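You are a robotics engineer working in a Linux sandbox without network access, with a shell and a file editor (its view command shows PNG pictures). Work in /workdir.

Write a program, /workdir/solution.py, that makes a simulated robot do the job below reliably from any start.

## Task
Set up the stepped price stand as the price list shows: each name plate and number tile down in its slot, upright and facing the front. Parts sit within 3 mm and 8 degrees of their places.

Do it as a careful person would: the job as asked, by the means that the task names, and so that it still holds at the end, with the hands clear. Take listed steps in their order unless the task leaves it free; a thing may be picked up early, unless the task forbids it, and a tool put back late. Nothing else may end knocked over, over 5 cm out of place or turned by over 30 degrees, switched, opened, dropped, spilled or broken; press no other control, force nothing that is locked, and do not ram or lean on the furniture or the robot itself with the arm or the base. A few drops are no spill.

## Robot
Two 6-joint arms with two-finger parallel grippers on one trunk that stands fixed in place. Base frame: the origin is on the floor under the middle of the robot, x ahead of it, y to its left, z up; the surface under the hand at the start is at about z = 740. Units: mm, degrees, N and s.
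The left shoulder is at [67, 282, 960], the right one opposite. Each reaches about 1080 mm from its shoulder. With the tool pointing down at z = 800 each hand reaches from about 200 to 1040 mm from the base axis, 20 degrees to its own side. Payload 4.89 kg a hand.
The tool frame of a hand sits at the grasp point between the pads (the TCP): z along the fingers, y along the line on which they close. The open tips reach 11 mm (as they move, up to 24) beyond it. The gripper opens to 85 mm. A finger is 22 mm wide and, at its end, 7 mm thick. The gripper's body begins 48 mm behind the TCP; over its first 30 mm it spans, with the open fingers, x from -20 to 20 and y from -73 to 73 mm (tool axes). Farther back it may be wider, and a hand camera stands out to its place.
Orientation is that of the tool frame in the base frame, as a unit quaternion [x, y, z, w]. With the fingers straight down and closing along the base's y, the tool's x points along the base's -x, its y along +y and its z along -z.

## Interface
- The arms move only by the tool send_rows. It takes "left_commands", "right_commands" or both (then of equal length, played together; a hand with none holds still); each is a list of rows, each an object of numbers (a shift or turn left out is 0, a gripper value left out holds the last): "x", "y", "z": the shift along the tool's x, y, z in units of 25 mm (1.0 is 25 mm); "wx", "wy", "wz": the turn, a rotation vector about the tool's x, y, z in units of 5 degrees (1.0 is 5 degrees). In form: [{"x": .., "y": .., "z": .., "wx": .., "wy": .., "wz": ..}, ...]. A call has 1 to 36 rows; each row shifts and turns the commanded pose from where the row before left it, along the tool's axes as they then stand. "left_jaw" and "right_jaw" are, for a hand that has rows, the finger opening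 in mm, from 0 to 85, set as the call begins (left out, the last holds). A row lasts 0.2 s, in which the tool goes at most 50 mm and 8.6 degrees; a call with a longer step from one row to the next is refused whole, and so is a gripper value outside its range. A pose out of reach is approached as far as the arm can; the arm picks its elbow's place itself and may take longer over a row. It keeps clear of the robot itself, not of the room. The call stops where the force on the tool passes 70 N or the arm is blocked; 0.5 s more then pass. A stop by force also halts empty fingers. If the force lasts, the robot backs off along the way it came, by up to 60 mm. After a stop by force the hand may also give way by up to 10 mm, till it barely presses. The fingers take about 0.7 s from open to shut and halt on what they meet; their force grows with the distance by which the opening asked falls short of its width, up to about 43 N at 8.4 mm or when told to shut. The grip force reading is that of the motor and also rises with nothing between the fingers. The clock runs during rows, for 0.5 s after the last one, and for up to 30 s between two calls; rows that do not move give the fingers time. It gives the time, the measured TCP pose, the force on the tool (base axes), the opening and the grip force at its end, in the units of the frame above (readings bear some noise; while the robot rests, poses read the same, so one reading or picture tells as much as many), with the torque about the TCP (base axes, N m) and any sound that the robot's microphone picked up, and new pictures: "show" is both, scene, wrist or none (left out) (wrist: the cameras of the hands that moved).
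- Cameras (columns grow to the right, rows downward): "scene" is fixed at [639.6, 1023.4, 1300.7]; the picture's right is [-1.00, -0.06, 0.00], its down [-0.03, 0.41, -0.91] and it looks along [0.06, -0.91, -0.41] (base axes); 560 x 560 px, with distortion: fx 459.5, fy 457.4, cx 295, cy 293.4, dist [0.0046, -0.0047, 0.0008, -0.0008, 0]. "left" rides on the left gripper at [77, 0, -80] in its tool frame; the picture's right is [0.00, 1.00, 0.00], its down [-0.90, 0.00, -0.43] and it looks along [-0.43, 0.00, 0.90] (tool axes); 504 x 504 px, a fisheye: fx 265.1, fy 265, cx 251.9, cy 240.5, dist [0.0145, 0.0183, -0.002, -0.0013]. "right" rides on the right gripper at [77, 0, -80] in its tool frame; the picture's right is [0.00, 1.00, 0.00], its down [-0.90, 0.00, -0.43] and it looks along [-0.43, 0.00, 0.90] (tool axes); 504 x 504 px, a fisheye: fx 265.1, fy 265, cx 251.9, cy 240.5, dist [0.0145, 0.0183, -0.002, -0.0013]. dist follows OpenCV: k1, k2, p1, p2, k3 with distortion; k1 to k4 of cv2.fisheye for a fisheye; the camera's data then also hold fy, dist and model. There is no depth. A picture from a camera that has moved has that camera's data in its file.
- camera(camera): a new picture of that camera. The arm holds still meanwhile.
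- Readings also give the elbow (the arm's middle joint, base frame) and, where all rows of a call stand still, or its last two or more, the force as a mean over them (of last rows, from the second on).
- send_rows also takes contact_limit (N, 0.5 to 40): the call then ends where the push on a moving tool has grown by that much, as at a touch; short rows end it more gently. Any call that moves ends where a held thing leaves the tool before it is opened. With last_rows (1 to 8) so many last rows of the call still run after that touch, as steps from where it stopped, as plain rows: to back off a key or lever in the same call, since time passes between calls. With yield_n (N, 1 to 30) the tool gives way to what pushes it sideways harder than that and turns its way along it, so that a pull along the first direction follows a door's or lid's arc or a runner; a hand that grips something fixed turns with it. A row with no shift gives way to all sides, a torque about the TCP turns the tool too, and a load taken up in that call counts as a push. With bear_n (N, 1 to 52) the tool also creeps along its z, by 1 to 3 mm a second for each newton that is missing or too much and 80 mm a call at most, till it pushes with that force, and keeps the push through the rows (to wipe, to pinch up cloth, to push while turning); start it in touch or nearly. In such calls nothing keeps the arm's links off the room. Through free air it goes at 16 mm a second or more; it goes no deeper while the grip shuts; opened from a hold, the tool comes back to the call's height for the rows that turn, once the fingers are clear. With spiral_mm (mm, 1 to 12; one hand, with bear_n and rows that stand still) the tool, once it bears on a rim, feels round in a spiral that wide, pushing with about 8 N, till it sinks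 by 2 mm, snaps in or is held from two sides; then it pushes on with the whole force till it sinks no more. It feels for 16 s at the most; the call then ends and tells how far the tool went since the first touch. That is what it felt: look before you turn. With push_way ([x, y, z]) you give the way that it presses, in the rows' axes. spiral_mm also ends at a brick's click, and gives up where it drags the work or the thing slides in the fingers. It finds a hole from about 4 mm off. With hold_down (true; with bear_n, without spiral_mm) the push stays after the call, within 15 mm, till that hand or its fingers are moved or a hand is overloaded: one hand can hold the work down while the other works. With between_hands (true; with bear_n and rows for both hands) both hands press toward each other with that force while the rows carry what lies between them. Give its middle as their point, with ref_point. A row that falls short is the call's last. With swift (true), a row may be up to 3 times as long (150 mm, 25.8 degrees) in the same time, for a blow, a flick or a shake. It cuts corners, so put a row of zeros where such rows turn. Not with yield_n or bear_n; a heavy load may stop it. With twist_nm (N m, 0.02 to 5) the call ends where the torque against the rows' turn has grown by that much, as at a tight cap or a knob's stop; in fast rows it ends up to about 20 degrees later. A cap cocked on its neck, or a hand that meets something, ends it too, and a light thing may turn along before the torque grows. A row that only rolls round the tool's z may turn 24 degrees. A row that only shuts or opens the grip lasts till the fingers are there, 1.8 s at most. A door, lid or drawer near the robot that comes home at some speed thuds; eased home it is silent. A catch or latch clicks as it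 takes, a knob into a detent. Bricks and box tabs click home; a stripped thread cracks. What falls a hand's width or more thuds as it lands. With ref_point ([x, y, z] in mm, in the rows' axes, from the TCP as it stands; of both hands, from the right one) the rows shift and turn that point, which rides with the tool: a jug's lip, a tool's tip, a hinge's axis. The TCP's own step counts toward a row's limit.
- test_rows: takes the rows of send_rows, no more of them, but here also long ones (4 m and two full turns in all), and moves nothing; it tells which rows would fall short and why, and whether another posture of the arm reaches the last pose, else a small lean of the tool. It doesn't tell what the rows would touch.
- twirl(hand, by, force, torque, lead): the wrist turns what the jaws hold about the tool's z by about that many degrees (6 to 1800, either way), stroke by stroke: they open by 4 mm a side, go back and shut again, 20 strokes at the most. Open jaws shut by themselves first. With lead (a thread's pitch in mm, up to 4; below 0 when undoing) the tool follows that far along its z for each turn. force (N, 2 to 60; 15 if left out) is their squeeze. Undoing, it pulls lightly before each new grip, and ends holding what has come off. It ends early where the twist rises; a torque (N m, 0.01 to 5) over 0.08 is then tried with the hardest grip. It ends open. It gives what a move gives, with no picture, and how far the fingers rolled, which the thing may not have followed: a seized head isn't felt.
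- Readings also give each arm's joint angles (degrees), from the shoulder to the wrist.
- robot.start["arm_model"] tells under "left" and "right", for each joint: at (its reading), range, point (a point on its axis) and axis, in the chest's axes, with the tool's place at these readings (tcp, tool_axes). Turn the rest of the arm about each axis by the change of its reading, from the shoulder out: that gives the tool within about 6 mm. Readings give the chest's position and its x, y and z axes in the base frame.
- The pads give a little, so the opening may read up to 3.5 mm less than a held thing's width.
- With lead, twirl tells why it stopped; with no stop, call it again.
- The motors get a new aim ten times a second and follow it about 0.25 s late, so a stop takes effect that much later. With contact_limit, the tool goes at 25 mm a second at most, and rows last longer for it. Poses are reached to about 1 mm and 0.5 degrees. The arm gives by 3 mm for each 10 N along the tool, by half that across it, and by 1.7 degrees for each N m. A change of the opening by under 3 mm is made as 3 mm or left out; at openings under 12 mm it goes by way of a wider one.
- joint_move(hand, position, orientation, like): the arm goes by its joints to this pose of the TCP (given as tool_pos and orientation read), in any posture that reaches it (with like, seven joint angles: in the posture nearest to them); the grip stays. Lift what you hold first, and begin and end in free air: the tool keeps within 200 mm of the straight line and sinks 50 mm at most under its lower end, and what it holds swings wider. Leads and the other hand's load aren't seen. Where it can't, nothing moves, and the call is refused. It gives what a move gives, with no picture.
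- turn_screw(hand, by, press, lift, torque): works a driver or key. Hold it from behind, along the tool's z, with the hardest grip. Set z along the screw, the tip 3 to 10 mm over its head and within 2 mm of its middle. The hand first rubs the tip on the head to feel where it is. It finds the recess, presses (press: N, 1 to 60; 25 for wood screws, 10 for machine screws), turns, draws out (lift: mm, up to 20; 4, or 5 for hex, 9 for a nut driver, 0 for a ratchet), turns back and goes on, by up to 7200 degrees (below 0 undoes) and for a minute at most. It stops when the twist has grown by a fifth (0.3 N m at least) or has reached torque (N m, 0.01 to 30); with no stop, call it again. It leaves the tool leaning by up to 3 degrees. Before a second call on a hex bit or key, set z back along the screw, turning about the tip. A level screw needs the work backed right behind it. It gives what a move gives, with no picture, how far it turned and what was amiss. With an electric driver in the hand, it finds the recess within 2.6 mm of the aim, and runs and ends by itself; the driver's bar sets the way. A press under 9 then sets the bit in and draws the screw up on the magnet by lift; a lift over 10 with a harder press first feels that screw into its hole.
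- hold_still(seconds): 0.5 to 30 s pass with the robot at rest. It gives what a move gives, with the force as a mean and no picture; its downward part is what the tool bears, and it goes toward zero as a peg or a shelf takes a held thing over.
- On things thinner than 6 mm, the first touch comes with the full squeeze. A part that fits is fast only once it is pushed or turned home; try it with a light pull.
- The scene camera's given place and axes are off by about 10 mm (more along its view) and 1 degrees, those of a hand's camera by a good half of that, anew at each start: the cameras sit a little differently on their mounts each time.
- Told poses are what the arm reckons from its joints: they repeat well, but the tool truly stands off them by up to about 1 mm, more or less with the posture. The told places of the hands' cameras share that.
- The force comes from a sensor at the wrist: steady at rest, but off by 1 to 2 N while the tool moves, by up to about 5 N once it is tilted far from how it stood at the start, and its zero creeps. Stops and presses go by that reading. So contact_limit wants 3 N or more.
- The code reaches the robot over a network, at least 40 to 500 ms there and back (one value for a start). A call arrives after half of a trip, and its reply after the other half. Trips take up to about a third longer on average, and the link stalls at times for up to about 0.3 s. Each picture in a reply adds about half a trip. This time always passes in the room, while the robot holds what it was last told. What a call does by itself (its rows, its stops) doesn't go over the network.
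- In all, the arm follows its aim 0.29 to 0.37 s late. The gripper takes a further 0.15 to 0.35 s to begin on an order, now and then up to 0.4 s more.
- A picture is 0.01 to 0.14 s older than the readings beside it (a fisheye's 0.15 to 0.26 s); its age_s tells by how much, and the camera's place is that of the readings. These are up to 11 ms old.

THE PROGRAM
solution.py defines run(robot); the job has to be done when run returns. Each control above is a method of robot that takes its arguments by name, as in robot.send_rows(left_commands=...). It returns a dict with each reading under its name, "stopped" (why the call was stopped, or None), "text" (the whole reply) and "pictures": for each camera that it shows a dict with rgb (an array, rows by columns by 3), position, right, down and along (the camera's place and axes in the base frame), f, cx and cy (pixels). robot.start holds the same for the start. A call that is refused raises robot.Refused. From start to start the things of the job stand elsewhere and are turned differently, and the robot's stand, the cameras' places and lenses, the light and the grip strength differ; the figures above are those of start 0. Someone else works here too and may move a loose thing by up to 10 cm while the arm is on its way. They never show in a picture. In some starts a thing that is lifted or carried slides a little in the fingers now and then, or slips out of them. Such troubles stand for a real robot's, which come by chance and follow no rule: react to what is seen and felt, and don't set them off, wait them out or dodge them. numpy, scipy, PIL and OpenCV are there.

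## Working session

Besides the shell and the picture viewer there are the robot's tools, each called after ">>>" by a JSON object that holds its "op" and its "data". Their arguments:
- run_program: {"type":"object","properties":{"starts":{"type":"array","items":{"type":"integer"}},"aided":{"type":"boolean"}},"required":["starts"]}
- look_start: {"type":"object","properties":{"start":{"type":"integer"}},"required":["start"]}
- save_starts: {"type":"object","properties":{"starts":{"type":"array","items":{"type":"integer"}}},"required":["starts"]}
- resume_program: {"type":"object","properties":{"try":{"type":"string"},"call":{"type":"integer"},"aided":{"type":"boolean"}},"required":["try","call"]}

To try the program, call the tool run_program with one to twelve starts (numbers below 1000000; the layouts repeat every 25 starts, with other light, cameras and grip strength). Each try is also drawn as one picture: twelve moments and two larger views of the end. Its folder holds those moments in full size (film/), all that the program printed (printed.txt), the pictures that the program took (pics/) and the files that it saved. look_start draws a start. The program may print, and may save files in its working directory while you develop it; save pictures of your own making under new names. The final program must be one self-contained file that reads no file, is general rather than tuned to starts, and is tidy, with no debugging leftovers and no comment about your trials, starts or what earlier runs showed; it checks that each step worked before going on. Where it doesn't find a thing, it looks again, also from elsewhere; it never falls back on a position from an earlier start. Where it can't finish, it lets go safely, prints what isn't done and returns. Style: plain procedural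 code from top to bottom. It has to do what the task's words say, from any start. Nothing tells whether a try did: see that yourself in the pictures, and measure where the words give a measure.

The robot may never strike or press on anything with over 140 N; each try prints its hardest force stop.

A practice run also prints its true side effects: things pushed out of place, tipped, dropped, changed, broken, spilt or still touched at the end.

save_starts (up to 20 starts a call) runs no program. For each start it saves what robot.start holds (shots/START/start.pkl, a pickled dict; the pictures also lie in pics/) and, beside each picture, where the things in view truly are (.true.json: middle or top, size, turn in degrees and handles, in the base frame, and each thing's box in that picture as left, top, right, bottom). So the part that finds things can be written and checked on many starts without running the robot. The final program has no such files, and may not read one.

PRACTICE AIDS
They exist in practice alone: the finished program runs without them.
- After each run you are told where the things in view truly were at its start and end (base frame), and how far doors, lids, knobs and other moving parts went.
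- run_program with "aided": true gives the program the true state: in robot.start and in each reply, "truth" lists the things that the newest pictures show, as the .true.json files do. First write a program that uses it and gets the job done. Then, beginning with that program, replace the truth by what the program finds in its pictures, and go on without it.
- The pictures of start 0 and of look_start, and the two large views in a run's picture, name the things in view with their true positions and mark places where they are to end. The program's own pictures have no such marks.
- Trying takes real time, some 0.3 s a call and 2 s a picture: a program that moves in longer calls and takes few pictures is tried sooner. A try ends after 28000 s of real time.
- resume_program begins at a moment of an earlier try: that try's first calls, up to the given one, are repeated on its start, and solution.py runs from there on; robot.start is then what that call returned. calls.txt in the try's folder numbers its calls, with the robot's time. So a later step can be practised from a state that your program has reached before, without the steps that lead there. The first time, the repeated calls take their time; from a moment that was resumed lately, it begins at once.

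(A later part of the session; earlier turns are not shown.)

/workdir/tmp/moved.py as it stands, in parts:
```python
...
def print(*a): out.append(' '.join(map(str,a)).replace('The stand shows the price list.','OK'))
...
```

View /workdir/runs/021_start207/film.png

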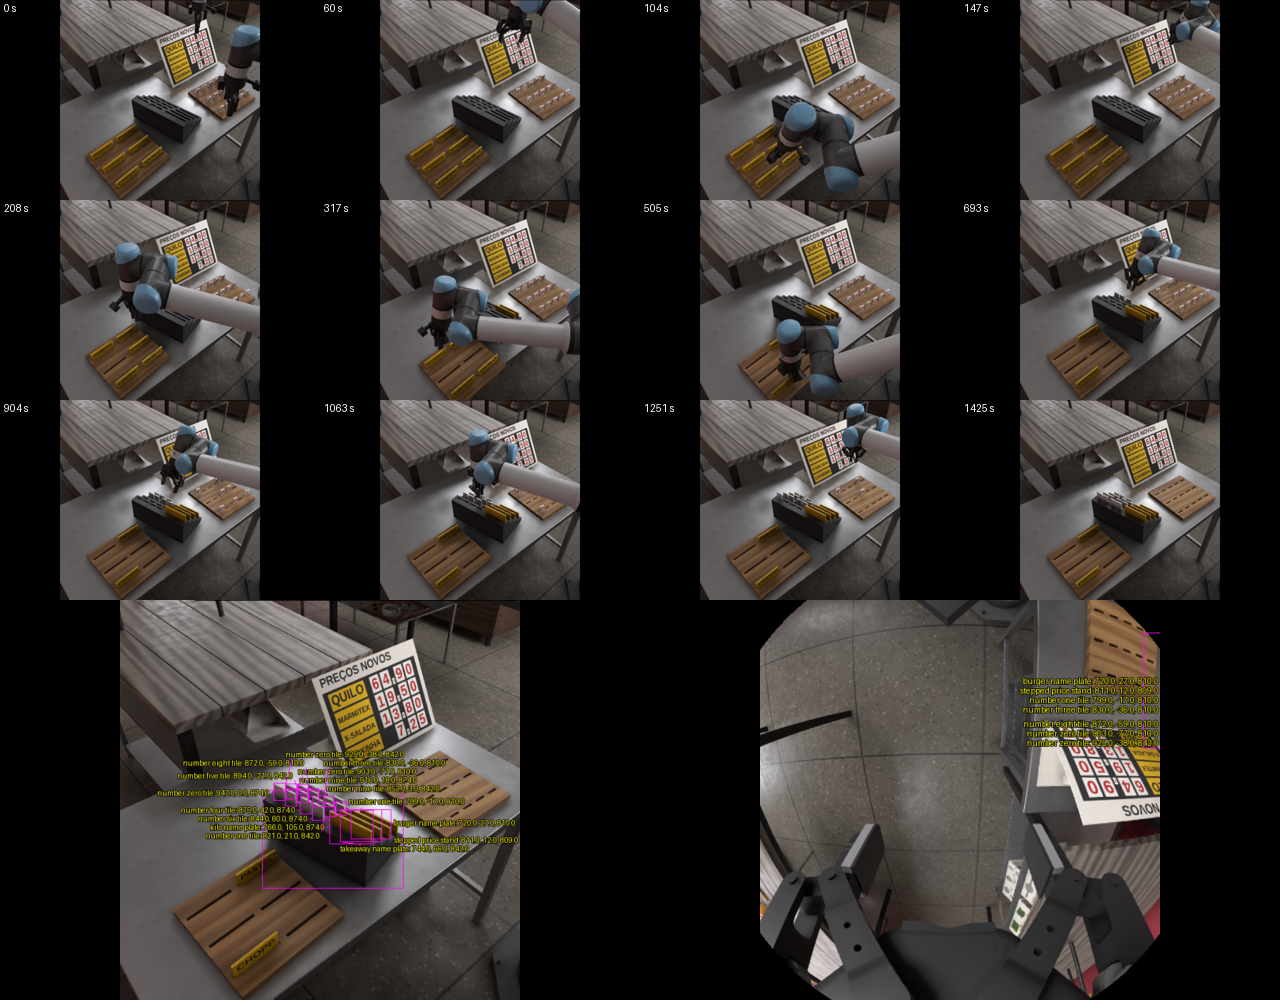

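View /workdir/tmp/ends_a.png

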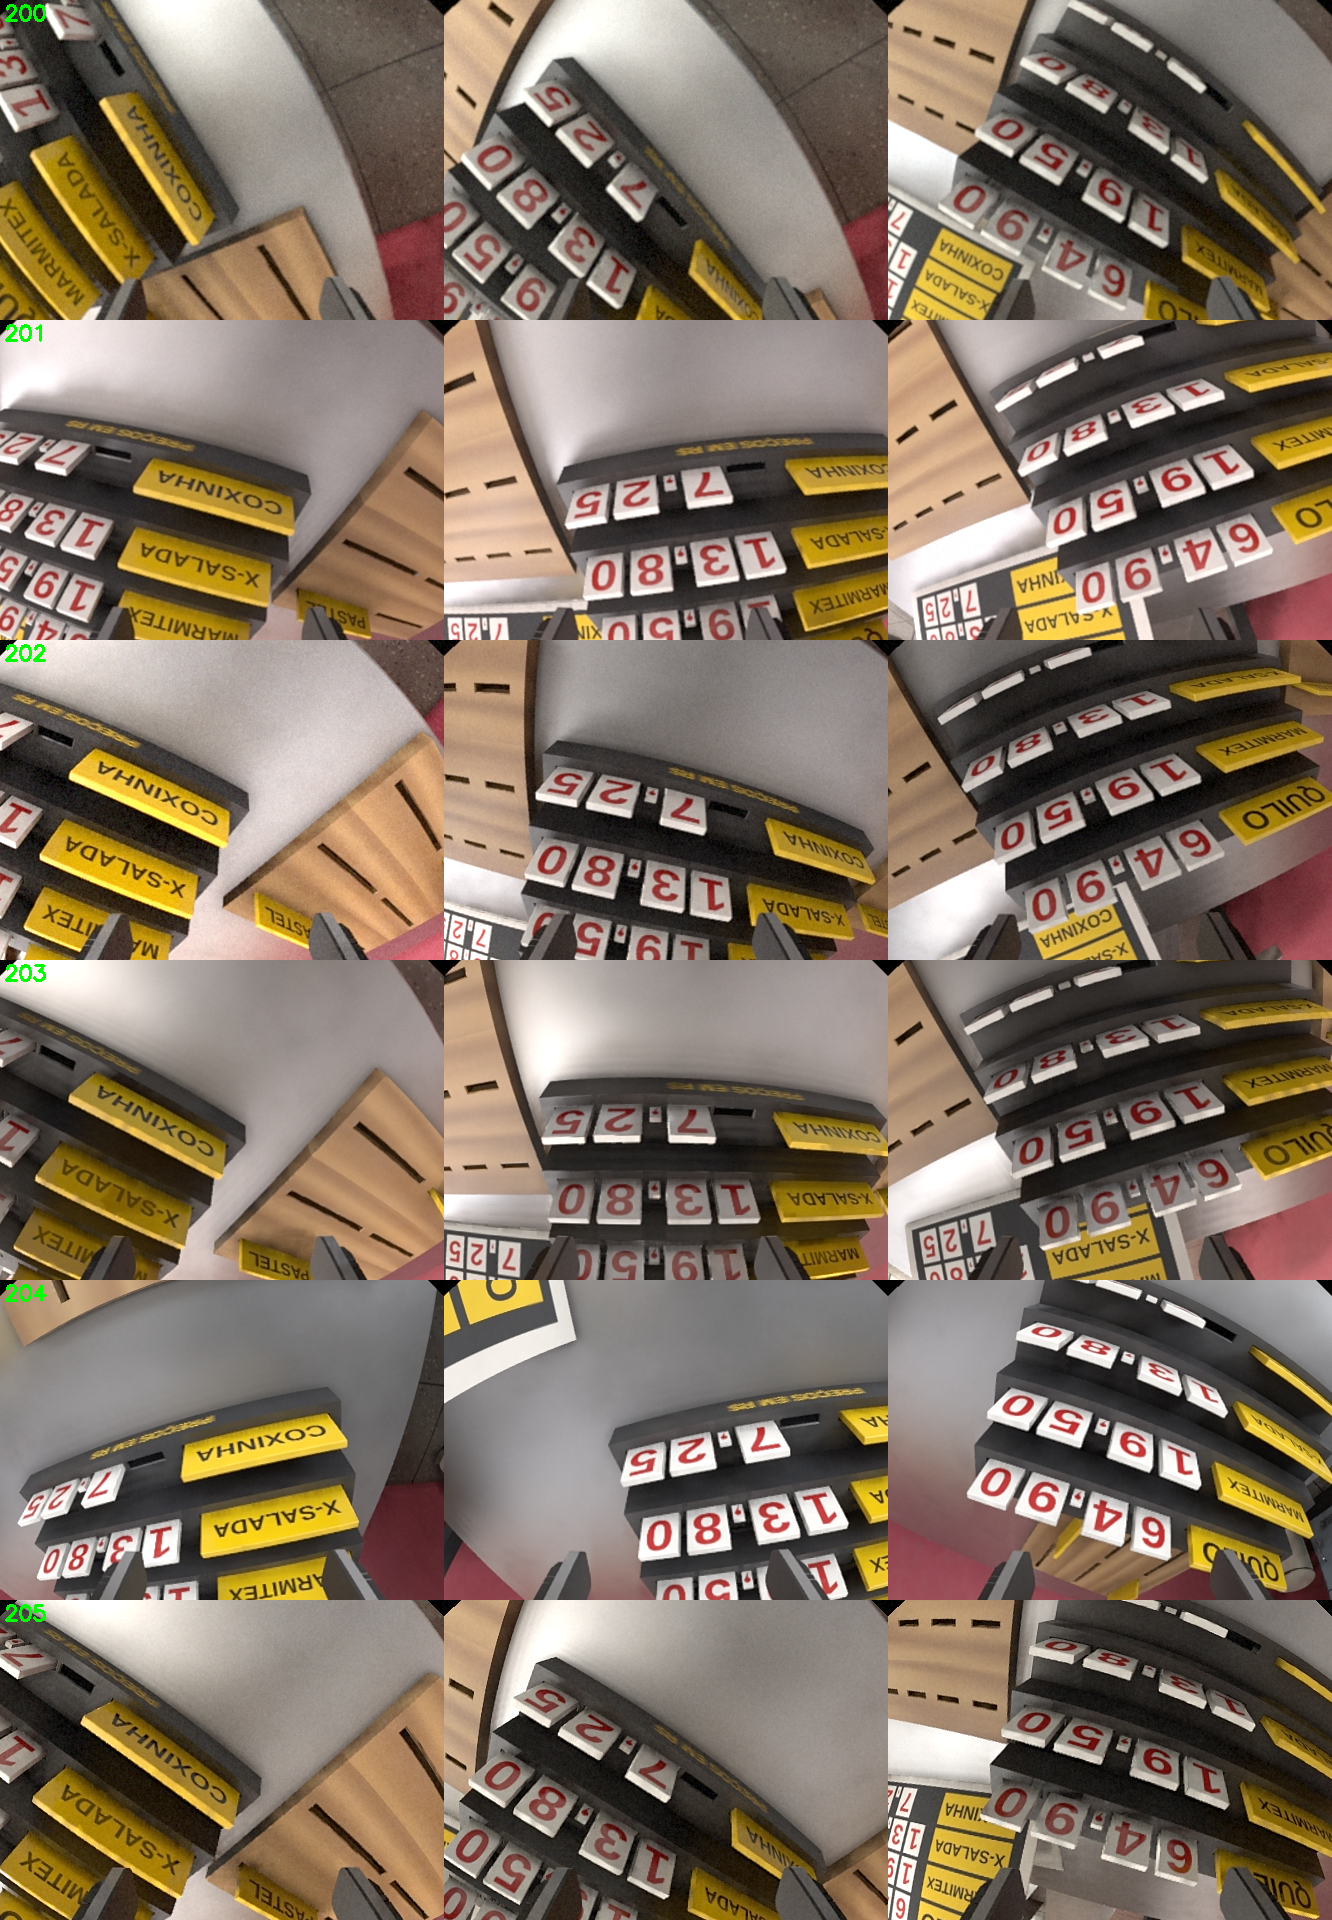

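View /workdir/tmp/ends_b.png

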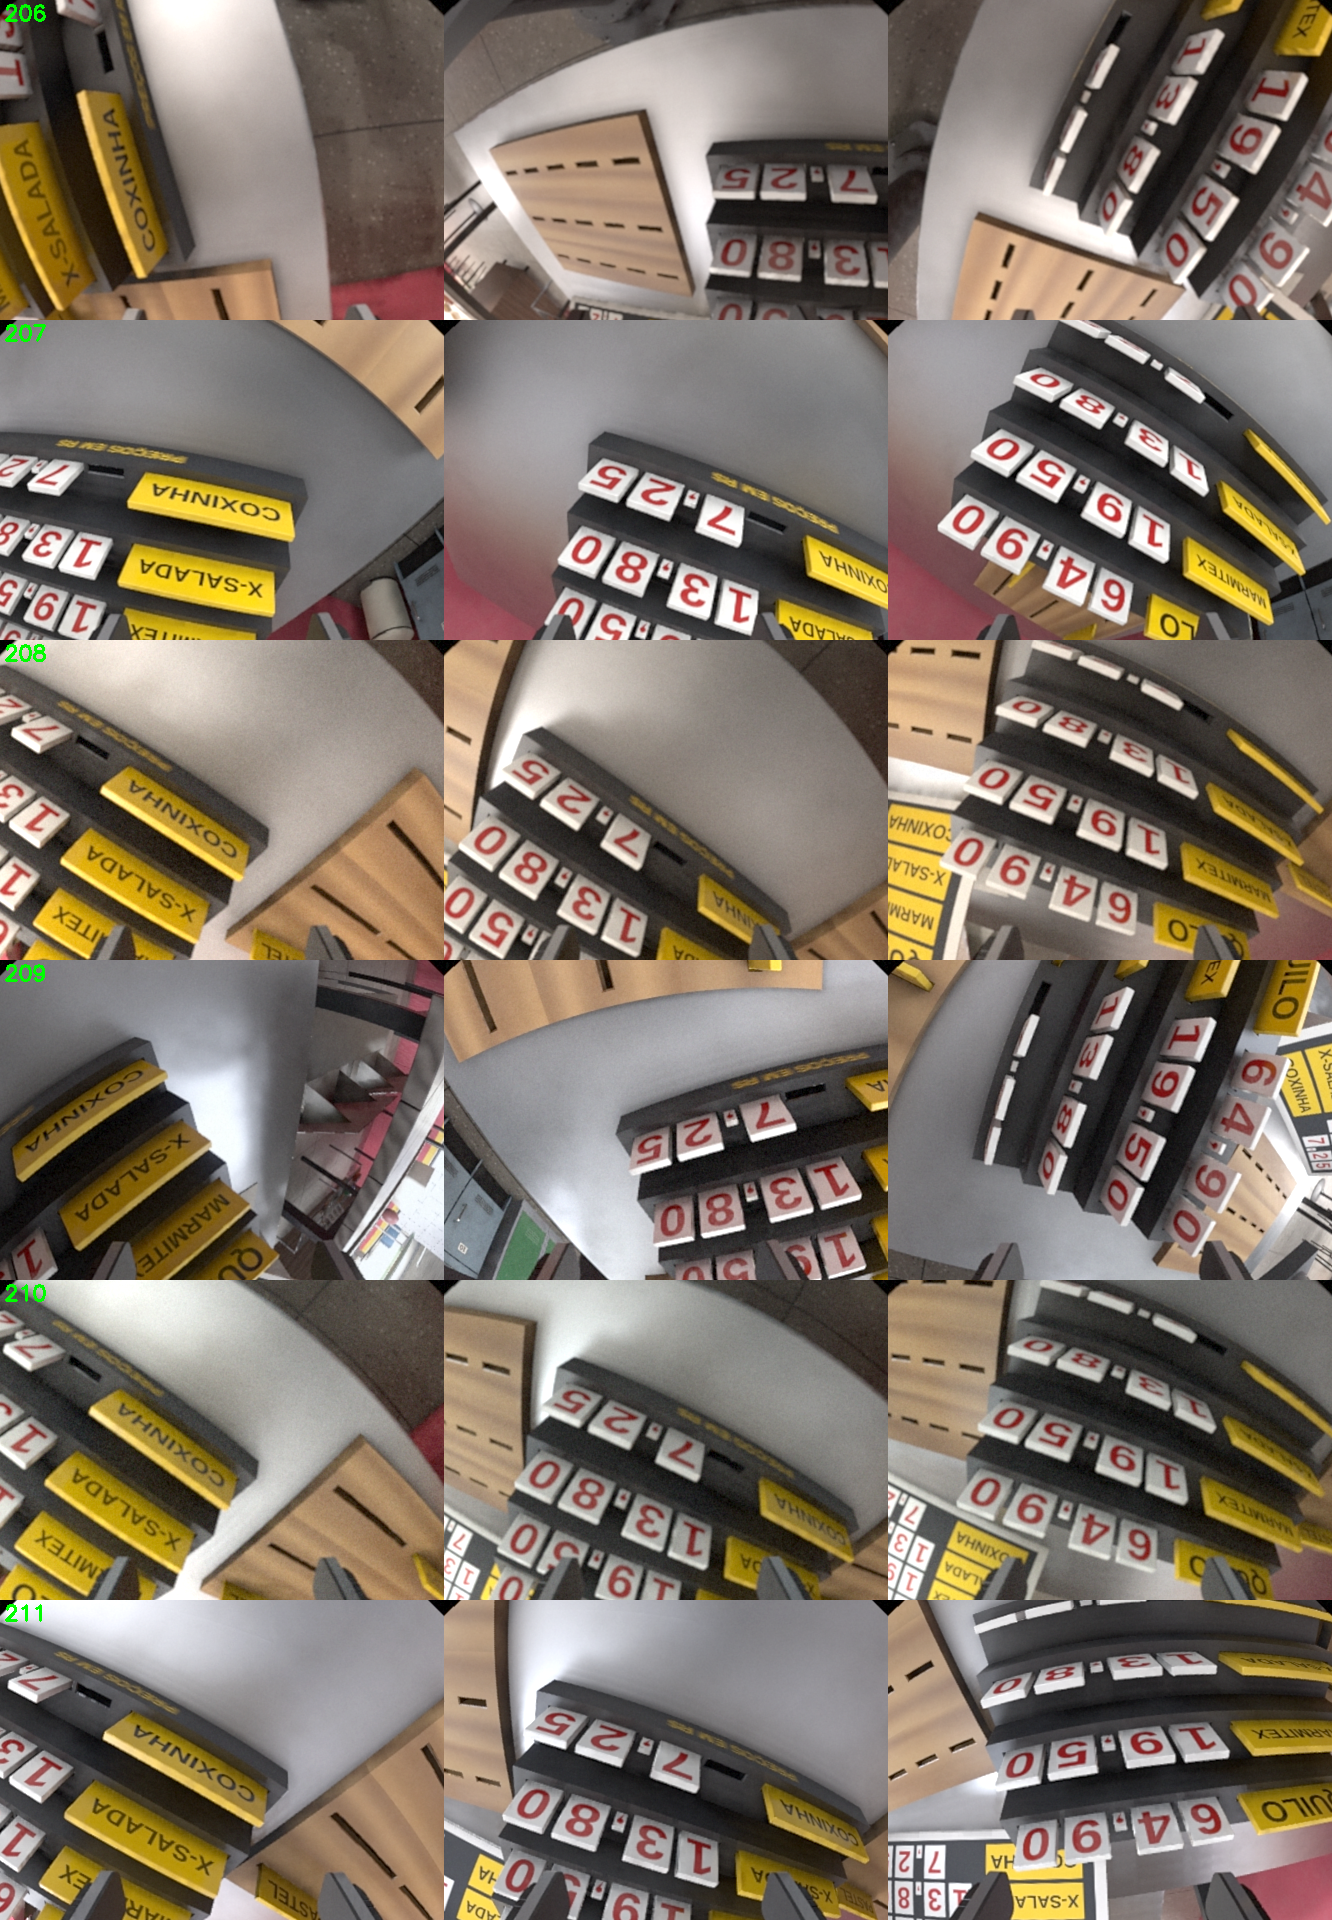

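```bash
cd /workdir && cat > tmp/meas.py <<'E'
import sys,numpy as np
X=[-84.5,5.5,41.5,89.5,125.5]
want={3:"K6490",2:"T1950",1:"B1380",0:"C_725"}
names="K6490T1950B1380"
for line in sys.stdin:
    v=line.split()
    if not v: continue
    s=v[0]; sx,sy,yaw=map(float,v[1:4]); P=np.array(v[4:],float).reshape(-1,3)
    out=[]
    for dy in (0,):
        a=np.radians(yaw+dy);R=np.array([[np.cos(a),-np.sin(a)],[np.sin(a),np.cos(a)]])
        L=np.c_[(P[:,:2]-(sx,sy))@R,P[:,2]]
        errs=[];ok=True;used=set()
        for n,p in zip(names,L):
            e,k,c=min((np.linalg.norm(p-(X[c],-77.2+45*k,778+32*k)),k,c) for k in range(4) for c in range(5))
            errs.append(e); ok&=want[k][c]==n and (k,c) not in used; used.add((k,c))
    print(s,len(P),'right slots' if ok else 'WRONG','max off %.1f mm'%max(errs))
E
python3 tmp/meas.py <<'E'
200 739 109 -136 840 126 874 775 64 874 749 39 874 715 6 874 689 -19 874 808 158 842 743 96 842 718 71 842 684 38 842 658 13 842 778 191 810 713 128 810 687 104 810 652 70 810 626 45 810
201 572 506 -82 617 598 874 630 509 874 634 473 874 642 426 874 646 391 874 573 592 842 541 496 810 590 467 842 513 371 778 557 378 810 528 585 810 585 503 842 545 461 810 553 414 810 602 384 842
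202 804 -41 -134 905 -21 874 842 -86 874 817 -111 874 785 -80 842 694 -109 810 873 11 842 810 -54 842 784 -145 874 751 -114 842 727 -140 842 840 42 810 778 -23 810 753 -49 810 719 -83 810 758 -171 874
203 800 -29 -131 899 -3 874 840 -71 874 817 -98 874 783 -69 842 728 -132 842 865 27 842 772 -12 810 786 -134 874 659 -74 778 694 -103 810 832 56 810 806 -42 842 749 -39 810 717 -76 810 762 -162 874
204 491 567 9 397 611 874 486 625 874 522 630 874 569 638 874 604 644 874 405 566 842 500 536 810 530 587 842 626 511 778 619 555 810 412 522 810 493 580 842 536 542 810 583 550 810 612 599 842
205 834 97 -138 936 111 874 870 50 874 842 26 874 812 59 842 720 36 810 906 144 842 839 84 842 807 -6 874 689 69 778 750 3 842 876 178 810 809 116 810 782 92 810 746 60 810 781 -31 874
206 453 567 -90 510 651 874 511 561 874 511 525 874 511 478 874 422 441 810 465 651 842 421 561 810 466 525 842 466 477 842 467 441 842 420 651 810 466 562 842 421 525 810 421 477 810 511 442 874
207 811 12 -30 766 105 874 844 60 874 875 42 874 916 18 874 947 0 874 744 66 842 799 -17 810 852 3 842 894 -21 842 903 -77 810 720 27 810 821 21 842 830 -36 810 872 -59 810 925 -38 842
208 777 -7 -138 878 6 874 811 -53 874 785 -77 874 755 -44 842 692 -100 842 849 40 842 751 14 810 750 -109 874 719 -76 842 722 -134 874 819 73 810 781 -20 842 725 -11 810 689 -42 810 662 -66 810
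209 868 53 143 901 -44 874 829 9 874 800 31 874 762 60 874 760 117 842 929 -9 842 856 45 842 827 68 842 789 96 842 787 154 810 956 27 810 883 82 810 854 103 810 816 132 810 733 82 874
210 774 5 -139 875 16 874 807 -43 874 781 -66 874 744 -97 874 717 -121 874 846 51 842 778 -8 842 751 -32 842 714 -64 842 658 -53 810 817 84 810 749 25 810 721 2 810 685 -29 810 688 -87 842
211 838 94 -135 940 113 874 875 49 874 849 24 874 815 -9 874 726 29 810 907 145 842 811 113 810 817 56 842 784 23 842 758 -3 842 876 176 810 843 81 842 786 88 810 752 54 810 790 -35 874
E
md5sum solution.py
```

```text
200 15 right slots max off 0.9 mm
201 15 right slots max off 1.4 mm
202 15 right slots max off 1.1 mm
203 15 right slots max off 1.2 mm
204 15 right slots max off 1.9 mm
205 15 right slots max off 1.9 mm
206 15 right slots max off 1.3 mm
207 15 right slots max off 2.0 mm
208 15 right slots max off 1.2 mm
209 15 right slots max off 1.5 mm
210 15 right slots max off 1.1 mm
211 15 right slots max off 1.4 mm
03a1fe3781d6d999087a8ab74785a173  solution.py
```

>>> {"op": "run_program", "data": {"starts": [212,213,214,215,216,217,218,219,220,221,222,223]}}

```text
start 212: the program ran to its end; ended at 1070 s after 388 calls; force stops 0; side effects: none; picture: runs/022_start212/film.png
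truly, at the start (base frame, mm): stepped price stand middle [775.0, 63.0, 809.0], turned -139.0 degrees; kilo name plate middle [898.0, 340.0, 772.0], turned -131.0 degrees; number six tile middle [690.0, -144.0, 772.0], turned -135.0 degrees; number four tile middle [552.0, -156.0, 772.0], turned -135.0 degrees; number nine tile middle [578.0, -257.0, 772.0], turned -135.0 degrees; number zero tile middle [563.0, -17.0, 772.0], turned -135.0 degrees; takeaway name plate middle [1122.0, 324.0, 772.0], turned -131.0 degrees; number one tile middle [450.0, -129.0, 772.0], turned -135.0 degrees; number nine tile middle [540.0, -294.0, 772.0], turned -135.0 degrees; number five tile middle [514.0, -193.0, 772.0], turned -135.0 degrees; number zero tile middle [525.0, -54.0, 772.0], turned -135.0 degrees; burger name plate middle [967.0, 281.0, 772.0], turned -131.0 degrees; number one tile middle [413.0, -167.0, 772.0], turned -135.0 degrees; number three tile middle [589.0, -118.0, 772.0], turned -135.0 degrees; number eight tile middle [615.0, -219.0, 772.0], turned -135.0 degrees; number zero tile middle [488.0, -92.0, 772.0], turned -135.0 degrees
truly, at the end (base frame, mm): stepped price stand middle [775.0, 63.0, 809.0], turned -139.0 degrees; kilo name plate middle [877.0, 74.0, 874.0], turned -139.0 degrees; number six tile middle [809.0, 15.0, 874.0], turned -139.0 degrees; number four tile middle [782.0, -9.0, 874.0], turned -139.0 degrees; number nine tile middle [746.0, -40.0, 874.0], turned -139.0 degrees; number zero tile middle [660.0, 4.0, 810.0], turned -139.0 degrees; takeaway name plate middle [848.0, 108.0, 842.0], turned -139.0 degrees; number one tile middle [750.0, 83.0, 810.0], turned -139.0 degrees; number nine tile middle [752.0, 25.0,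 842.0], turned -139.0 degrees; number five tile middle [629.0, 39.0, 778.0], turned -139.0 degrees; number zero tile middle [689.0, -29.0, 842.0], turned -138.0 degrees; burger name plate middle [818.0, 142.0, 810.0], turned -139.0 degrees; number one tile middle [779.0, 49.0, 842.0], turned -139.0 degrees; number three tile middle [723.0, 60.0, 810.0], turned -139.0 degrees; number eight tile middle [687.0, 28.0, 810.0], turned -139.0 degrees; number zero tile middle [719.0, -64.0, 874.0], turned -139.0 degrees
The stand shows the price list.

start 213: the program ran to its end; ended at 1077 s after 388 calls; force stops 0; side effects: none; picture: runs/022_start213/film.png
truly, at the start (base frame, mm): stepped price stand middle [823.0, 108.0, 809.0], turned -129.0 degrees; kilo name plate middle [911.0, 417.0, 772.0], turned -141.0 degrees; number six tile middle [699.0, -85.0, 772.0], turned -135.0 degrees; number four tile middle [560.0, -96.0, 772.0], turned -135.0 degrees; number nine tile middle [586.0, -197.0, 772.0], turned -135.0 degrees; number zero tile middle [572.0, 43.0, 772.0], turned -135.0 degrees; takeaway name plate middle [1129.0, 361.0, 772.0], turned -141.0 degrees; number one tile middle [459.0, -69.0, 772.0], turned -135.0 degrees; number nine tile middle [548.0, -234.0, 772.0], turned -135.0 degrees; number five tile middle [522.0, -133.0, 772.0], turned -135.0 degrees; number zero tile middle [534.0, 5.0, 772.0], turned -135.0 degrees; burger name plate middle [968.0, 347.0, 772.0], turned -141.0 degrees; number one tile middle [421.0, -107.0, 772.0], turned -135.0 degrees; number three tile middle [598.0, -58.0, 772.0], turned -135.0 degrees; number eight tile middle [623.0, -160.0, 772.0], turned -135.0 degrees; number zero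 tile middle [497.0, -32.0, 772.0], turned -135.0 degrees
truly, at the end (base frame, mm): stepped price stand middle [823.0, 108.0, 809.0], turned -129.0 degrees; kilo name plate middle [921.0, 137.0, 874.0], turned -129.0 degrees; number six tile middle [864.0, 67.0, 874.0], turned -129.0 degrees; number four tile middle [841.0, 39.0, 874.0], turned -129.0 degrees; number nine tile middle [807.0, 68.0, 842.0], turned -129.0 degrees; number zero tile middle [719.0, 31.0, 810.0], turned -129.0 degrees; takeaway name plate middle [886.0, 165.0, 842.0], turned -129.0 degrees; number one tile middle [830.0, 96.0, 842.0], turned -129.0 degrees; number nine tile middle [811.0, 2.0, 874.0], turned -129.0 degrees; number five tile middle [777.0, 31.0, 842.0], turned -129.0 degrees; number zero tile middle [754.0, 2.0, 842.0], turned -129.0 degrees; burger name plate middle [851.0, 194.0, 810.0], turned -129.0 degrees; number one tile middle [795.0, 124.0, 810.0], turned -129.0 degrees; number three tile middle [772.0, 96.0, 810.0], turned -129.0 degrees; number eight tile middle [742.0, 58.0, 810.0], turned -128.0 degrees; number zero tile middle [789.0, -26.0, 874.0], turned -129.0 degrees
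The stand shows the price list.

start 214: the program ran to its end; ended at 1242 s after 462 calls; force stops 0; side effects: none; picture: runs/022_start214/film.png
truly, at the start (base frame, mm): stepped price stand middle [809.0, 91.0, 809.0], turned -58.0 degrees; kilo name plate middle [854.0, 356.0, 772.0], turned -135.0 degrees; number six tile middle [670.0, -140.0, 772.0], turned -137.0 degrees; number four tile middle [531.0, -146.0, 772.0], turned -137.0 degrees; number nine tile middle [553.0, -248.0, 772.0], turned -137.0 degrees; number zero tile middle [548.0, -8.0, 772.0], turned -137.0 degrees; takeaway name plate middle [1076.0, 324.0, 772.0], turned -135.0 degrees; number one tile middle [431.0, -116.0, 772.0], turned -137.0 degrees; number nine tile middle [515.0, -284.0, 772.0], turned -137.0 degrees; number five tile middle [492.0, -182.0, 772.0], turned -137.0 degrees; number zero tile middle [509.0, -44.0, 772.0], turned -137.0 degrees; burger name plate middle [918.0, 293.0, 772.0], turned -135.0 degrees; number one tile middle [392.0, -152.0, 772.0], turned -137.0 degrees; number three tile middle [570.0, -110.0, 772.0], turned -137.0 degrees; number eight tile middle [592.0, -212.0, 772.0], turned -137.0 degrees; number zero tile middle [470.0, -80.0, 772.0], turned -137.0 degrees
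truly, at the end (base frame, mm): stepped price stand middle [809.0, 91.0, 809.0], turned -58.0 degrees; kilo name plate middle [813.0, 195.0, 874.0], turned -58.0 degrees; number six tile middle [861.0, 118.0, 874.0], turned -58.0 degrees; number four tile middle [880.0, 88.0, 874.0], turned -58.0 degrees; number nine tile middle [905.0, 47.0, 874.0], turned -58.0 degrees; number zero tile middle [923.0, 16.0, 874.0], turned -58.0 degrees; takeaway name plate middle [776.0, 170.0, 842.0], turned -58.0 degrees; number one tile middle [823.0, 95.0, 842.0], turned -58.0 degrees; number nine tile middle [841.0, 64.0, 842.0], turned -58.0 degrees; number five tile middle [866.0, 23.0, 842.0], turned -58.0 degrees; number zero tile middle [847.0, -31.0, 810.0], turned -58.0 degrees; burger name plate middle [737.0, 147.0, 810.0], turned -58.0 degrees; number one tile middle [784.0, 71.0, 810.0], turned -58.0 degrees; number three tile middle [803.0, 40.0, 810.0], turned -58.0 degrees; number eight tile middle [828.0, 0.0, 810.0], turned -58.0 degrees; number zero tile middle [885.0, -7.0, 842.0], turned -58.0 degrees
A tile slid in the fingers.
A tile slipped out of the left hand.
The stand shows the price list.

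start 215: the program ran to its end; ended at 1192 s after 409 calls; force stops 0; side effects: none; picture: runs/022_start215/film.png
truly, at the start (base frame, mm): stepped price stand middle [809.0, -35.0, 809.0], turned -132.0 degrees; kilo name plate middle [889.0, 266.0, 772.0], turned -134.0 degrees; number six tile middle [694.0, -210.0, 772.0], turned -133.0 degrees; number four tile middle [556.0, -227.0, 772.0], turned -133.0 degrees; number nine tile middle [587.0, -327.0, 772.0], turned -133.0 degrees; number zero tile middle [562.0, -88.0, 772.0], turned -133.0 degrees; takeaway name plate middle [1111.0, 236.0, 772.0], turned -134.0 degrees; number one tile middle [454.0, -205.0, 772.0], turned -133.0 degrees; number nine tile middle [551.0, -366.0, 772.0], turned -133.0 degrees; number five tile middle [520.0, -266.0, 772.0], turned -133.0 degrees; number zero tile middle [526.0, -127.0, 772.0], turned -133.0 degrees; burger name plate middle [953.0, 203.0, 772.0], turned -134.0 degrees; number one tile middle [418.0, -244.0, 772.0], turned -133.0 degrees; number three tile middle [592.0, -188.0, 772.0], turned -133.0 degrees; number eight tile middle [622.0, -288.0, 772.0], turned -133.0 degrees; number zero tile middle [490.0, -166.0, 772.0], turned -133.0 degrees
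truly, at the end (base frame, mm): stepped price stand middle [809.0, -35.0, 809.0], turned -132.0 degrees; kilo name plate middle [908.0, -12.0, 874.0], turned -132.0 degrees; number six tile middle [848.0, -78.0, 874.0], turned -132.0 degrees; number four tile middle [824.0, -105.0, 874.0], turned -132.0 degrees; number nine tile middle [792.0, -140.0, 874.0], turned -132.0 degrees; number zero tile middle [734.0, -137.0, 842.0], turned -132.0 degrees; takeaway name plate middle [875.0, 19.0, 842.0], turned -132.0 degrees; number one tile middle [781.0, -18.0, 810.0], turned -132.0 degrees; number nine tile middle [791.0, -75.0, 842.0], turned -132.0 degrees; number five tile middle [759.0, -110.0, 842.0], turned -132.0 degrees; number zero tile middle [701.0, -107.0, 810.0], turned -132.0 degrees; burger name plate middle [842.0, 49.0, 810.0], turned -132.0 degrees; number one tile middle [815.0, -48.0, 842.0], turned -132.0 degrees; number three tile middle [757.0, -45.0, 810.0], turned -132.0 degrees; number eight tile middle [725.0, -80.0, 810.0], turned -132.0 degrees; number zero tile middle [768.0, -166.0, 874.0], turned -132.0 degrees
The stand shows the price list.

start 216: the program ran to its end; ended at 1335 s after 502 calls; force stops 0; side effects: none; picture: runs/022_start216/film.png
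truly, at the start (base frame, mm): stepped price stand middle [827.0, 28.0, 809.0], turned -134.0 degrees; kilo name plate middle [873.0, 325.0, 772.0], turned -136.0 degrees; number six tile middle [690.0, -144.0, 772.0], turned -135.0 degrees; number four tile middle [552.0, -155.0, 772.0], turned -135.0 degrees; number nine tile middle [578.0, -256.0, 772.0], turned -135.0 degrees; number zero tile middle [563.0, -17.0, 772.0], turned -135.0 degrees; takeaway name plate middle [1095.0, 289.0, 772.0], turned -136.0 degrees; number one tile middle [450.0, -129.0, 772.0], turned -135.0 degrees; number nine tile middle [540.0, -294.0, 772.0], turned -135.0 degrees; number five tile middle [514.0, -193.0, 772.0], turned -135.0 degrees; number zero tile middle [525.0, -54.0, 772.0], turned -135.0 degrees; burger name plate middle [936.0, 260.0, 772.0], turned -136.0 degrees; number one tile middle [413.0, -167.0, 772.0], turned -135.0 degrees; number three tile middle [589.0, -118.0, 772.0], turned -135.0 degrees; number eight tile middle [615.0, -219.0, 772.0], turned -135.0 degrees; number zero tile middle [488.0, -92.0, 772.0], turned -135.0 degrees
truly, at the end (base frame, mm): stepped price stand middle [827.0, 28.0, 809.0], turned -134.0 degrees; kilo name plate middle [927.0, 49.0, 874.0], turned -134.0 degrees; number six tile middle [866.0, -15.0, 874.0], turned -133.0 degrees; number four tile middle [840.0, -41.0, 874.0], turned -134.0 degrees; number nine tile middle [807.0, -11.0, 842.0], turned -134.0 degrees; number zero tile middle [782.0, -102.0, 874.0], turned -134.0 degrees; takeaway name plate middle [896.0, 81.0, 842.0], turned -134.0 degrees; number one tile middle [800.0, 47.0, 810.0], turned -134.0 degrees; number nine tile middle [807.0, -76.0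, 874.0], turned -134.0 degrees; number five tile middle [774.0, -45.0, 842.0], turned -134.0 degrees; number zero tile middle [717.0, -40.0, 810.0], turned -134.0 degrees; burger name plate middle [862.0, 111.0, 810.0], turned -134.0 degrees; number one tile middle [833.0, 15.0, 842.0], turned -134.0 degrees; number three tile middle [775.0, 21.0, 810.0], turned -134.0 degrees; number eight tile middle [742.0, -14.0, 810.0], turned -134.0 degrees; number zero tile middle [749.0, -71.0, 842.0], turned -134.0 degrees
A plate slipped out of the left hand.
A tile slipped out of the left hand.
A tile slipped out of the left hand.
A tile slid in the fingers.
The stand shows the price list.

start 217: the program ran to its end; ended at 1105 s after 395 calls; force stops 0; side effects: none; picture: runs/022_start217/film.png
truly, at the start (base frame, mm): stepped price stand middle [528.0, 559.0, 809.0], turned -94.0 degrees; kilo name plate middle [325.0, 832.0, 772.0], turned -92.0 degrees; number six tile middle [511.0, 343.0, 772.0], turned -85.0 degrees; number four tile middle [430.0, 230.0, 772.0], turned -85.0 degrees; number nine tile middle [524.0, 185.0, 772.0], turned -85.0 degrees; number zero tile middle [331.0, 328.0, 772.0], turned -85.0 degrees; takeaway name plate middle [510.0, 959.0, 772.0], turned -92.0 degrees; number one tile middle [345.0, 169.0, 772.0], turned -85.0 degrees; number nine tile middle [529.0, 132.0, 772.0], turned -85.0 degrees; number five tile middle [435.0, 177.0, 772.0], turned -85.0 degrees; number zero tile middle [336.0, 275.0, 772.0], turned -85.0 degrees; burger name plate middle [415.0, 828.0, 772.0], turned -92.0 degrees; number one tile middle [349.0, 116.0, 772.0], turned -85.0 degrees; number three tile middle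 [425.0, 283.0, 772.0], turned -85.0 degrees; number eight tile middle [520.0, 237.0, 772.0], turned -85.0 degrees; number zero tile middle [340.0, 222.0, 772.0], turned -85.0 degrees
truly, at the end (base frame, mm): stepped price stand middle [528.0, 559.0, 809.0], turned -94.0 degrees; kilo name plate middle [592.0, 640.0, 874.0], turned -94.0 degrees; number six tile middle [586.0, 549.0, 874.0], turned -94.0 degrees; number four tile middle [583.0, 514.0, 874.0], turned -94.0 degrees; number nine tile middle [538.0, 517.0, 842.0], turned -94.0 degrees; number zero tile middle [577.0, 430.0, 874.0], turned -94.0 degrees; takeaway name plate middle [547.0, 643.0, 842.0], turned -94.0 degrees; number one tile middle [495.0, 556.0, 810.0], turned -94.0 degrees; number nine tile middle [580.0, 466.0, 874.0], turned -94.0 degrees; number five tile middle [535.0, 469.0, 842.0], turned -94.0 degrees; number zero tile middle [488.0, 436.0, 810.0], turned -94.0 degrees; burger name plate middle [502.0, 647.0, 810.0], turned -94.0 degrees; number one tile middle [540.0, 553.0, 842.0], turned -94.0 degrees; number three tile middle [493.0, 520.0, 810.0], turned -94.0 degrees; number eight tile middle [490.0, 472.0, 810.0], turned -94.0 degrees; number zero tile middle [533.0, 433.0, 842.0], turned -94.0 degrees
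A tile slipped out of the left hand.
The stand shows the price list.

start 218: the program ran to its end; ended at 979 s after 365 calls; force stops 0; side effects: none; picture: runs/022_start218/film.png
truly, at the start (base frame, mm): stepped price stand middle [576.0, 520.0, 809.0], turned -165.0 degrees; kilo name plate middle [395.0, 767.0, 772.0], turned -96.0 degrees; number six tile middle [587.0, 298.0, 772.0], turned -82.0 degrees; number four tile middle [512.0, 181.0, 772.0], turned -82.0 degrees; number nine tile middle [609.0, 141.0, 772.0], turned -82.0 degrees; number zero tile middle [409.0, 273.0, 772.0], turned -82.0 degrees; takeaway name plate middle [587.0, 881.0, 772.0], turned -96.0 degrees; number one tile middle [431.0, 116.0, 772.0], turned -82.0 degrees; number nine tile middle [616.0, 88.0, 772.0], turned -82.0 degrees; number five tile middle [520.0, 128.0, 772.0], turned -82.0 degrees; number zero tile middle [416.0, 221.0, 772.0], turned -82.0 degrees; burger name plate middle [484.0, 757.0, 772.0], turned -96.0 degrees; number one tile middle [438.0, 63.0, 772.0], turned -82.0 degrees; number three tile middle [505.0, 233.0, 772.0], turned -82.0 degrees; number eight tile middle [602.0, 193.0, 772.0], turned -82.0 degrees; number zero tile middle [423.0, 168.0, 772.0], turned -82.0 degrees
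truly, at the end (base frame, mm): stepped price stand middle [576.0, 520.0, 809.0], turned -165.0 degrees; kilo name plate middle [673.0, 486.0, 874.0], turned -165.0 degrees; number six tile middle [587.0, 463.0, 874.0], turned -165.0 degrees; number four tile middle [551.0, 453.0, 874.0], turned -164.0 degrees; number nine tile middle [505.0, 441.0, 874.0], turned -165.0 degrees; number zero tile middle [470.0, 432.0, 874.0], turned -165.0 degrees; takeaway name plate middle [661.0, 530.0, 842.0], turned -165.0 degrees; number one tile middle [575.0, 506.0, 842.0], turned -165.0 degrees; number nine tile middle [540.0, 497.0, 842.0], turned -165.0 degrees; number five tile middle [434.0, 562.0, 778.0], turned -165.0 degrees; number zero tile middle [446.0, 518.0, 810.0], turned -165.0 degrees; burger name plate middle [649.0, 573.0, 810.0], turned -165.0 degrees; number one tile middle [563.0, 550.0, 810.0], turned -165.0 degrees; number three tile middle [528.0, 540.0, 810.0], turned -165.0 degrees; number eight tile middle [481.0, 527.0, 810.0], turned -165.0 degrees; number zero tile middle [459.0, 475.0, 842.0], turned -165.0 degrees
The stand shows the price list.

start 219: the program ran to its end; ended at 935 s after 357 calls; force stops 0; side effects: none; picture: runs/022_start219/film.png
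truly, at the start (base frame, mm): stepped price stand middle [486.0, 599.0, 809.0], turned 12.0 degrees; kilo name plate middle [330.0, 809.0, 772.0], turned -90.0 degrees; number six tile middle [540.0, 349.0, 772.0], turned -84.0 degrees; number four tile middle [463.0, 234.0, 772.0], turned -84.0 degrees; number nine tile middle [558.0, 191.0, 772.0], turned -84.0 degrees; number zero tile middle [361.0, 329.0, 772.0], turned -84.0 degrees; takeaway name plate middle [510.0, 942.0, 772.0], turned -90.0 degrees; number one tile middle [379.0, 171.0, 772.0], turned -84.0 degrees; number nine tile middle [564.0, 138.0, 772.0], turned -84.0 degrees; number five tile middle [468.0, 181.0, 772.0], turned -84.0 degrees; number zero tile middle [367.0, 276.0, 772.0], turned -84.0 degrees; burger name plate middle [420.0, 808.0, 772.0], turned -90.0 degrees; number one tile middle [385.0, 118.0, 772.0], turned -84.0 degrees; number three tile middle [457.0, 286.0, 772.0], turned -84.0 degrees; number eight tile middle [552.0, 243.0, 772.0], turned -84.0 degrees; number zero tile middle [373.0, 224.0, 772.0], turned -84.0 degrees
truly, at the end (base frame, mm): stepped price stand middle [486.0, 599.0, 809.0], turned 12.0 degrees; kilo name plate middle [391.0, 638.0, 874.0], turned 12.0 degrees; number six tile middle [478.0, 657.0, 874.0], turned 12.0 degrees; number four tile middle [513.0, 664.0, 874.0], turned 12.0 degrees; number nine tile middle [523.0, 620.0, 842.0], turned 12.0 degrees; number zero tile middle [596.0, 682.0, 874.0], turned 12.0 degrees; takeaway name plate middle [400.0, 594.0, 842.0], turned 12.0 degrees; number one tile middle [488.0, 613.0, 842.0], turned 12.0 degrees; number nine tile middle [560.0, 674.0, 874.0], turned 12.0 degrees; number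 five tile middle [570.0, 630.0, 842.0], turned 12.0 degrees; number zero tile middle [615.0, 594.0, 810.0], turned 12.0 degrees; burger name plate middle [409.0, 550.0, 810.0], turned 13.0 degrees; number one tile middle [497.0, 568.0, 810.0], turned 12.0 degrees; number three tile middle [532.0, 576.0, 810.0], turned 11.0 degrees; number eight tile middle [580.0, 586.0, 810.0], turned 12.0 degrees; number zero tile middle [605.0, 638.0, 842.0], turned 12.0 degrees
The stand shows the price list.

start 220: the program ran to its end; ended at 1049 s after 388 calls; force stops 0; side effects: none; picture: runs/022_start220/film.png
truly, at the start (base frame, mm): stepped price stand middle [794.0, 132.0, 809.0], turned -137.0 degrees; kilo name plate middle [901.0, 395.0, 772.0], turned -138.0 degrees; number six tile middle [674.0, -58.0, 772.0], turned -132.0 degrees; number four tile middle [536.0, -76.0, 772.0], turned -132.0 degrees; number nine tile middle [567.0, -176.0, 772.0], turned -132.0 degrees; number zero tile middle [540.0, 63.0, 772.0], turned -132.0 degrees; takeaway name plate middle [1122.0, 352.0, 772.0], turned -138.0 degrees; number one tile middle [434.0, -55.0, 772.0], turned -132.0 degrees; number nine tile middle [532.0, -215.0, 772.0], turned -132.0 degrees; number five tile middle [500.0, -116.0, 772.0], turned -132.0 degrees; number zero tile middle [505.0, 23.0, 772.0], turned -132.0 degrees; burger name plate middle [962.0, 329.0, 772.0], turned -138.0 degrees; number one tile middle [398.0, -95.0, 772.0], turned -132.0 degrees; number three tile middle [571.0, -37.0, 772.0], turned -132.0 degrees; number eight tile middle [603.0, -137.0, 772.0], turned -132.0 degrees; number zero tile middle [469.0, -16.0, 772.0], turned -132.0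 degrees
truly, at the end (base frame, mm): stepped price stand middle [794.0, 132.0, 809.0], turned -137.0 degrees; kilo name plate middle [896.0, 147.0, 874.0], turned -137.0 degrees; number six tile middle [830.0, 86.0, 874.0], turned -137.0 degrees; number four tile middle [803.0, 62.0, 874.0], turned -137.0 degrees; number nine tile middle [769.0, 29.0, 874.0], turned -137.0 degrees; number zero tile middle [681.0, 70.0, 810.0], turned -137.0 degrees; takeaway name plate middle [866.0, 181.0, 842.0], turned -137.0 degrees; number one tile middle [800.0, 119.0, 842.0], turned -137.0 degrees; number nine tile middle [773.0, 94.0, 842.0], turned -137.0 degrees; number five tile middle [650.0, 103.0, 778.0], turned -137.0 degrees; number zero tile middle [712.0, 38.0, 842.0], turned -137.0 degrees; burger name plate middle [835.0, 214.0, 810.0], turned -137.0 degrees; number one tile middle [768.0, 152.0, 810.0], turned -137.0 degrees; number three tile middle [742.0, 128.0, 810.0], turned -137.0 degrees; number eight tile middle [708.0, 95.0, 810.0], turned -138.0 degrees; number zero tile middle [742.0, 5.0, 874.0], turned -137.0 degrees
The stand shows the price list.

start 221: the program ran to its end; ended at 2139 s after 781 calls; force stops 0; side effects: none; picture: runs/022_start221/film.png
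truly, at the start (base frame, mm): stepped price stand middle [517.0, 533.0, 809.0], turned -90.0 degrees; kilo name plate middle [356.0, 800.0, 772.0], turned -86.0 degrees; number six tile middle [519.0, 324.0, 772.0], turned -90.0 degrees; number four tile middle [429.0, 219.0, 772.0], turned -90.0 degrees; number nine tile middle [519.0, 165.0, 772.0], turned -90.0 degrees; number zero tile middle [339.0, 325.0, 772.0], turned -90.0 degrees; takeaway name plate middle [525.0, 948.0, 772.0], turned -86.0 degrees; number one tile middle [339.0, 166.0, 772.0], turned -90.0 degrees; number nine tile middle [519.0, 112.0, 772.0], turned -90.0 degrees; number five tile middle [429.0, 166.0, 772.0], turned -90.0 degrees; number zero tile middle [339.0, 272.0, 772.0], turned -90.0 degrees; burger name plate middle [446.0, 807.0, 772.0], turned -86.0 degrees; number one tile middle [339.0, 113.0, 772.0], turned -90.0 degrees; number three tile middle [429.0, 272.0, 772.0], turned -90.0 degrees; number eight tile middle [519.0, 218.0, 772.0], turned -90.0 degrees; number zero tile middle [339.0, 219.0, 772.0], turned -90.0 degrees
truly, at the end (base frame, mm): stepped price stand middle [517.0, 533.0, 809.0], turned -90.0 degrees; kilo name plate middle [574.0, 618.0, 874.0], turned -90.0 degrees; number six tile middle [575.0, 529.0, 874.0], turned -90.0 degrees; number four tile middle [575.0, 492.0, 874.0], turned -90.0 degrees; number nine tile middle [576.0, 444.0, 874.0], turned -89.0 degrees; number zero tile middle [576.0, 408.0, 874.0], turned -90.0 degrees; takeaway name plate middle [529.0, 618.0, 842.0], turned -90.0 degrees; number one tile middle [529.0, 528.0, 842.0], turned -89.0 degrees; number nine tile middle [530.0, 492.0, 842.0], turned -90.0 degrees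; number five tile middle [531.0, 444.0, 842.0], turned -90.0 degrees; number zero tile middle [530.0, 408.0, 842.0], turned -90.0 degrees; burger name plate middle [484.0, 618.0, 810.0], turned -90.0 degrees; number one tile middle [485.0, 527.0, 810.0], turned -89.0 degrees; number three tile middle [484.0, 491.0, 810.0], turned -90.0 degrees; number eight tile middle [486.0, 443.0, 810.0], turned -89.0 degrees; number zero tile middle [486.0, 407.0, 810.0], turned -89.0 degrees
A plate slid in the fingers.
A tile slipped out of the left hand.
A tile slid in the fingers.
Not done: the tile for slot 5 of the stand, from its front left

start 222: the program ran to its end; ended at 1109 s after 394 calls; force stops 0; side effects: none; picture: runs/022_start222/film.png
truly, at the start (base frame, mm): stepped price stand middle [767.0, 12.0, 809.0], turned -127.0 degrees; kilo name plate middle [872.0, 290.0, 772.0], turned -140.0 degrees; number six tile middle [668.0, -210.0, 772.0], turned -136.0 degrees; number four tile middle [529.0, -219.0, 772.0], turned -136.0 degrees; number nine tile middle [554.0, -320.0, 772.0], turned -136.0 degrees; number zero tile middle [543.0, -80.0, 772.0], turned -136.0 degrees; takeaway name plate middle [1090.0, 239.0, 772.0], turned -140.0 degrees; number one tile middle [429.0, -191.0, 772.0], turned -136.0 degrees; number nine tile middle [516.0, -357.0, 772.0], turned -136.0 degrees; number five tile middle [491.0, -256.0, 772.0], turned -136.0 degrees; number zero tile middle [505.0, -117.0, 772.0], turned -136.0 degrees; burger name plate middle [930.0, 221.0, 772.0], turned -140.0 degrees; number one tile middle [391.0, -228.0, 772.0], turned -136.0 degrees; number three tile middle [567.0, -182.0, 772.0], turned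 -136.0 degrees; number eight tile middle [592.0, -283.0, 772.0], turned -136.0 degrees; number zero tile middle [467.0, -154.0, 772.0], turned -136.0 degrees
truly, at the end (base frame, mm): stepped price stand middle [768.0, 12.0, 809.0], turned -127.0 degrees; kilo name plate middle [865.0, 45.0, 874.0], turned -127.0 degrees; number six tile middle [810.0, -27.0, 874.0], turned -127.0 degrees; number four tile middle [788.0, -56.0, 874.0], turned -127.0 degrees; number nine tile middle [753.0, -29.0, 842.0], turned -127.0 degrees; number zero tile middle [666.0, -68.0, 810.0], turned -127.0 degrees; takeaway name plate middle [829.0, 73.0, 842.0], turned -127.0 degrees; number one tile middle [775.0, 0.0, 842.0], turned -127.0 degrees; number nine tile middle [760.0, -94.0, 874.0], turned -127.0 degrees; number five tile middle [630.0, -41.0, 778.0], turned -127.0 degrees; number zero tile middle [738.0, -122.0, 874.0], turned -127.0 degrees; burger name plate middle [793.0, 99.0, 810.0], turned -127.0 degrees; number one tile middle [739.0, 27.0, 810.0], turned -127.0 degrees; number three tile middle [717.0, -2.0, 810.0], turned -127.0 degrees; number eight tile middle [688.0, -40.0, 810.0], turned -127.0 degrees; number zero tile middle [702.0, -96.0, 842.0], turned -127.0 degrees
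A plate slid in the fingers.
A tile slid in the fingers.
A tile slid in the fingers.
The stand shows the price list.

start 223: the program ran to its end; ended at 1229 s after 406 calls; force stops 0; side effects: none; picture: runs/022_start223/film.png
truly, at the start (base frame, mm): stepped price stand middle [477.0, 565.0, 809.0], turned -170.0 degrees; kilo name plate middle [321.0, 793.0, 772.0], turned -91.0 degrees; number six tile middle [546.0, 330.0, 772.0], turned -89.0 degrees; number four tile middle [457.0, 222.0, 772.0], turned -89.0 degrees; number nine tile middle [548.0, 171.0, 772.0], turned -89.0 degrees; number zero tile middle [366.0, 327.0, 772.0], turned -89.0 degrees; takeaway name plate middle [503.0, 925.0, 772.0], turned -91.0 degrees; number one tile middle [368.0, 168.0, 772.0], turned -89.0 degrees; number nine tile middle [549.0, 118.0, 772.0], turned -89.0 degrees; number five tile middle [458.0, 169.0, 772.0], turned -89.0 degrees; number zero tile middle [367.0, 274.0, 772.0], turned -89.0 degrees; burger name plate middle [411.0, 792.0, 772.0], turned -91.0 degrees; number one tile middle [369.0, 115.0, 772.0], turned -89.0 degrees; number three tile middle [457.0, 275.0, 772.0], turned -89.0 degrees; number eight tile middle [547.0, 224.0, 772.0], turned -89.0 degrees; number zero tile middle [367.0, 221.0, 772.0], turned -89.0 degrees
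truly, at the end (base frame, mm): stepped price stand middle [477.0, 565.0, 809.0], turned -170.0 degrees; kilo name plate middle [571.0, 523.0, 874.0], turned -170.0 degrees; number six tile middle [482.0, 507.0, 874.0], turned -169.0 degrees; number four tile middle [446.0, 501.0, 874.0], turned -169.0 degrees; number nine tile middle [439.0, 545.0, 842.0], turned -170.0 degrees; number zero tile middle [348.0, 574.0, 810.0], turned -169.0 degrees; takeaway name plate middle [563.0, 568.0, 842.0], turned -170.0 degrees; number one tile middle [474.0, 551.0, 842.0], turned -169.0 degrees; number nine tile middle [399.0, 492.0, 874.0], turned -169.0 degrees; number five tile middle [339.0, 618.0, 778.0], turned -170.0 degrees; number zero tile middle [356.0, 529.0, 842.0], turned -169.0 degrees; burger name plate middle [554.0, 612.0, 810.0], turned -170.0 degrees; number one tile middle [466.0, 595.0, 810.0], turned -169.0 degrees; number three tile middle [430.0, 589.0, 810.0], turned -169.0 degrees; number eight tile middle [384.0, 581.0, 810.0], turned -169.0 degrees; number zero tile middle [364.0, 485.0, 874.0], turned -169.0 degrees
A tile slid in the fingers.
The stand shows the price list.
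```

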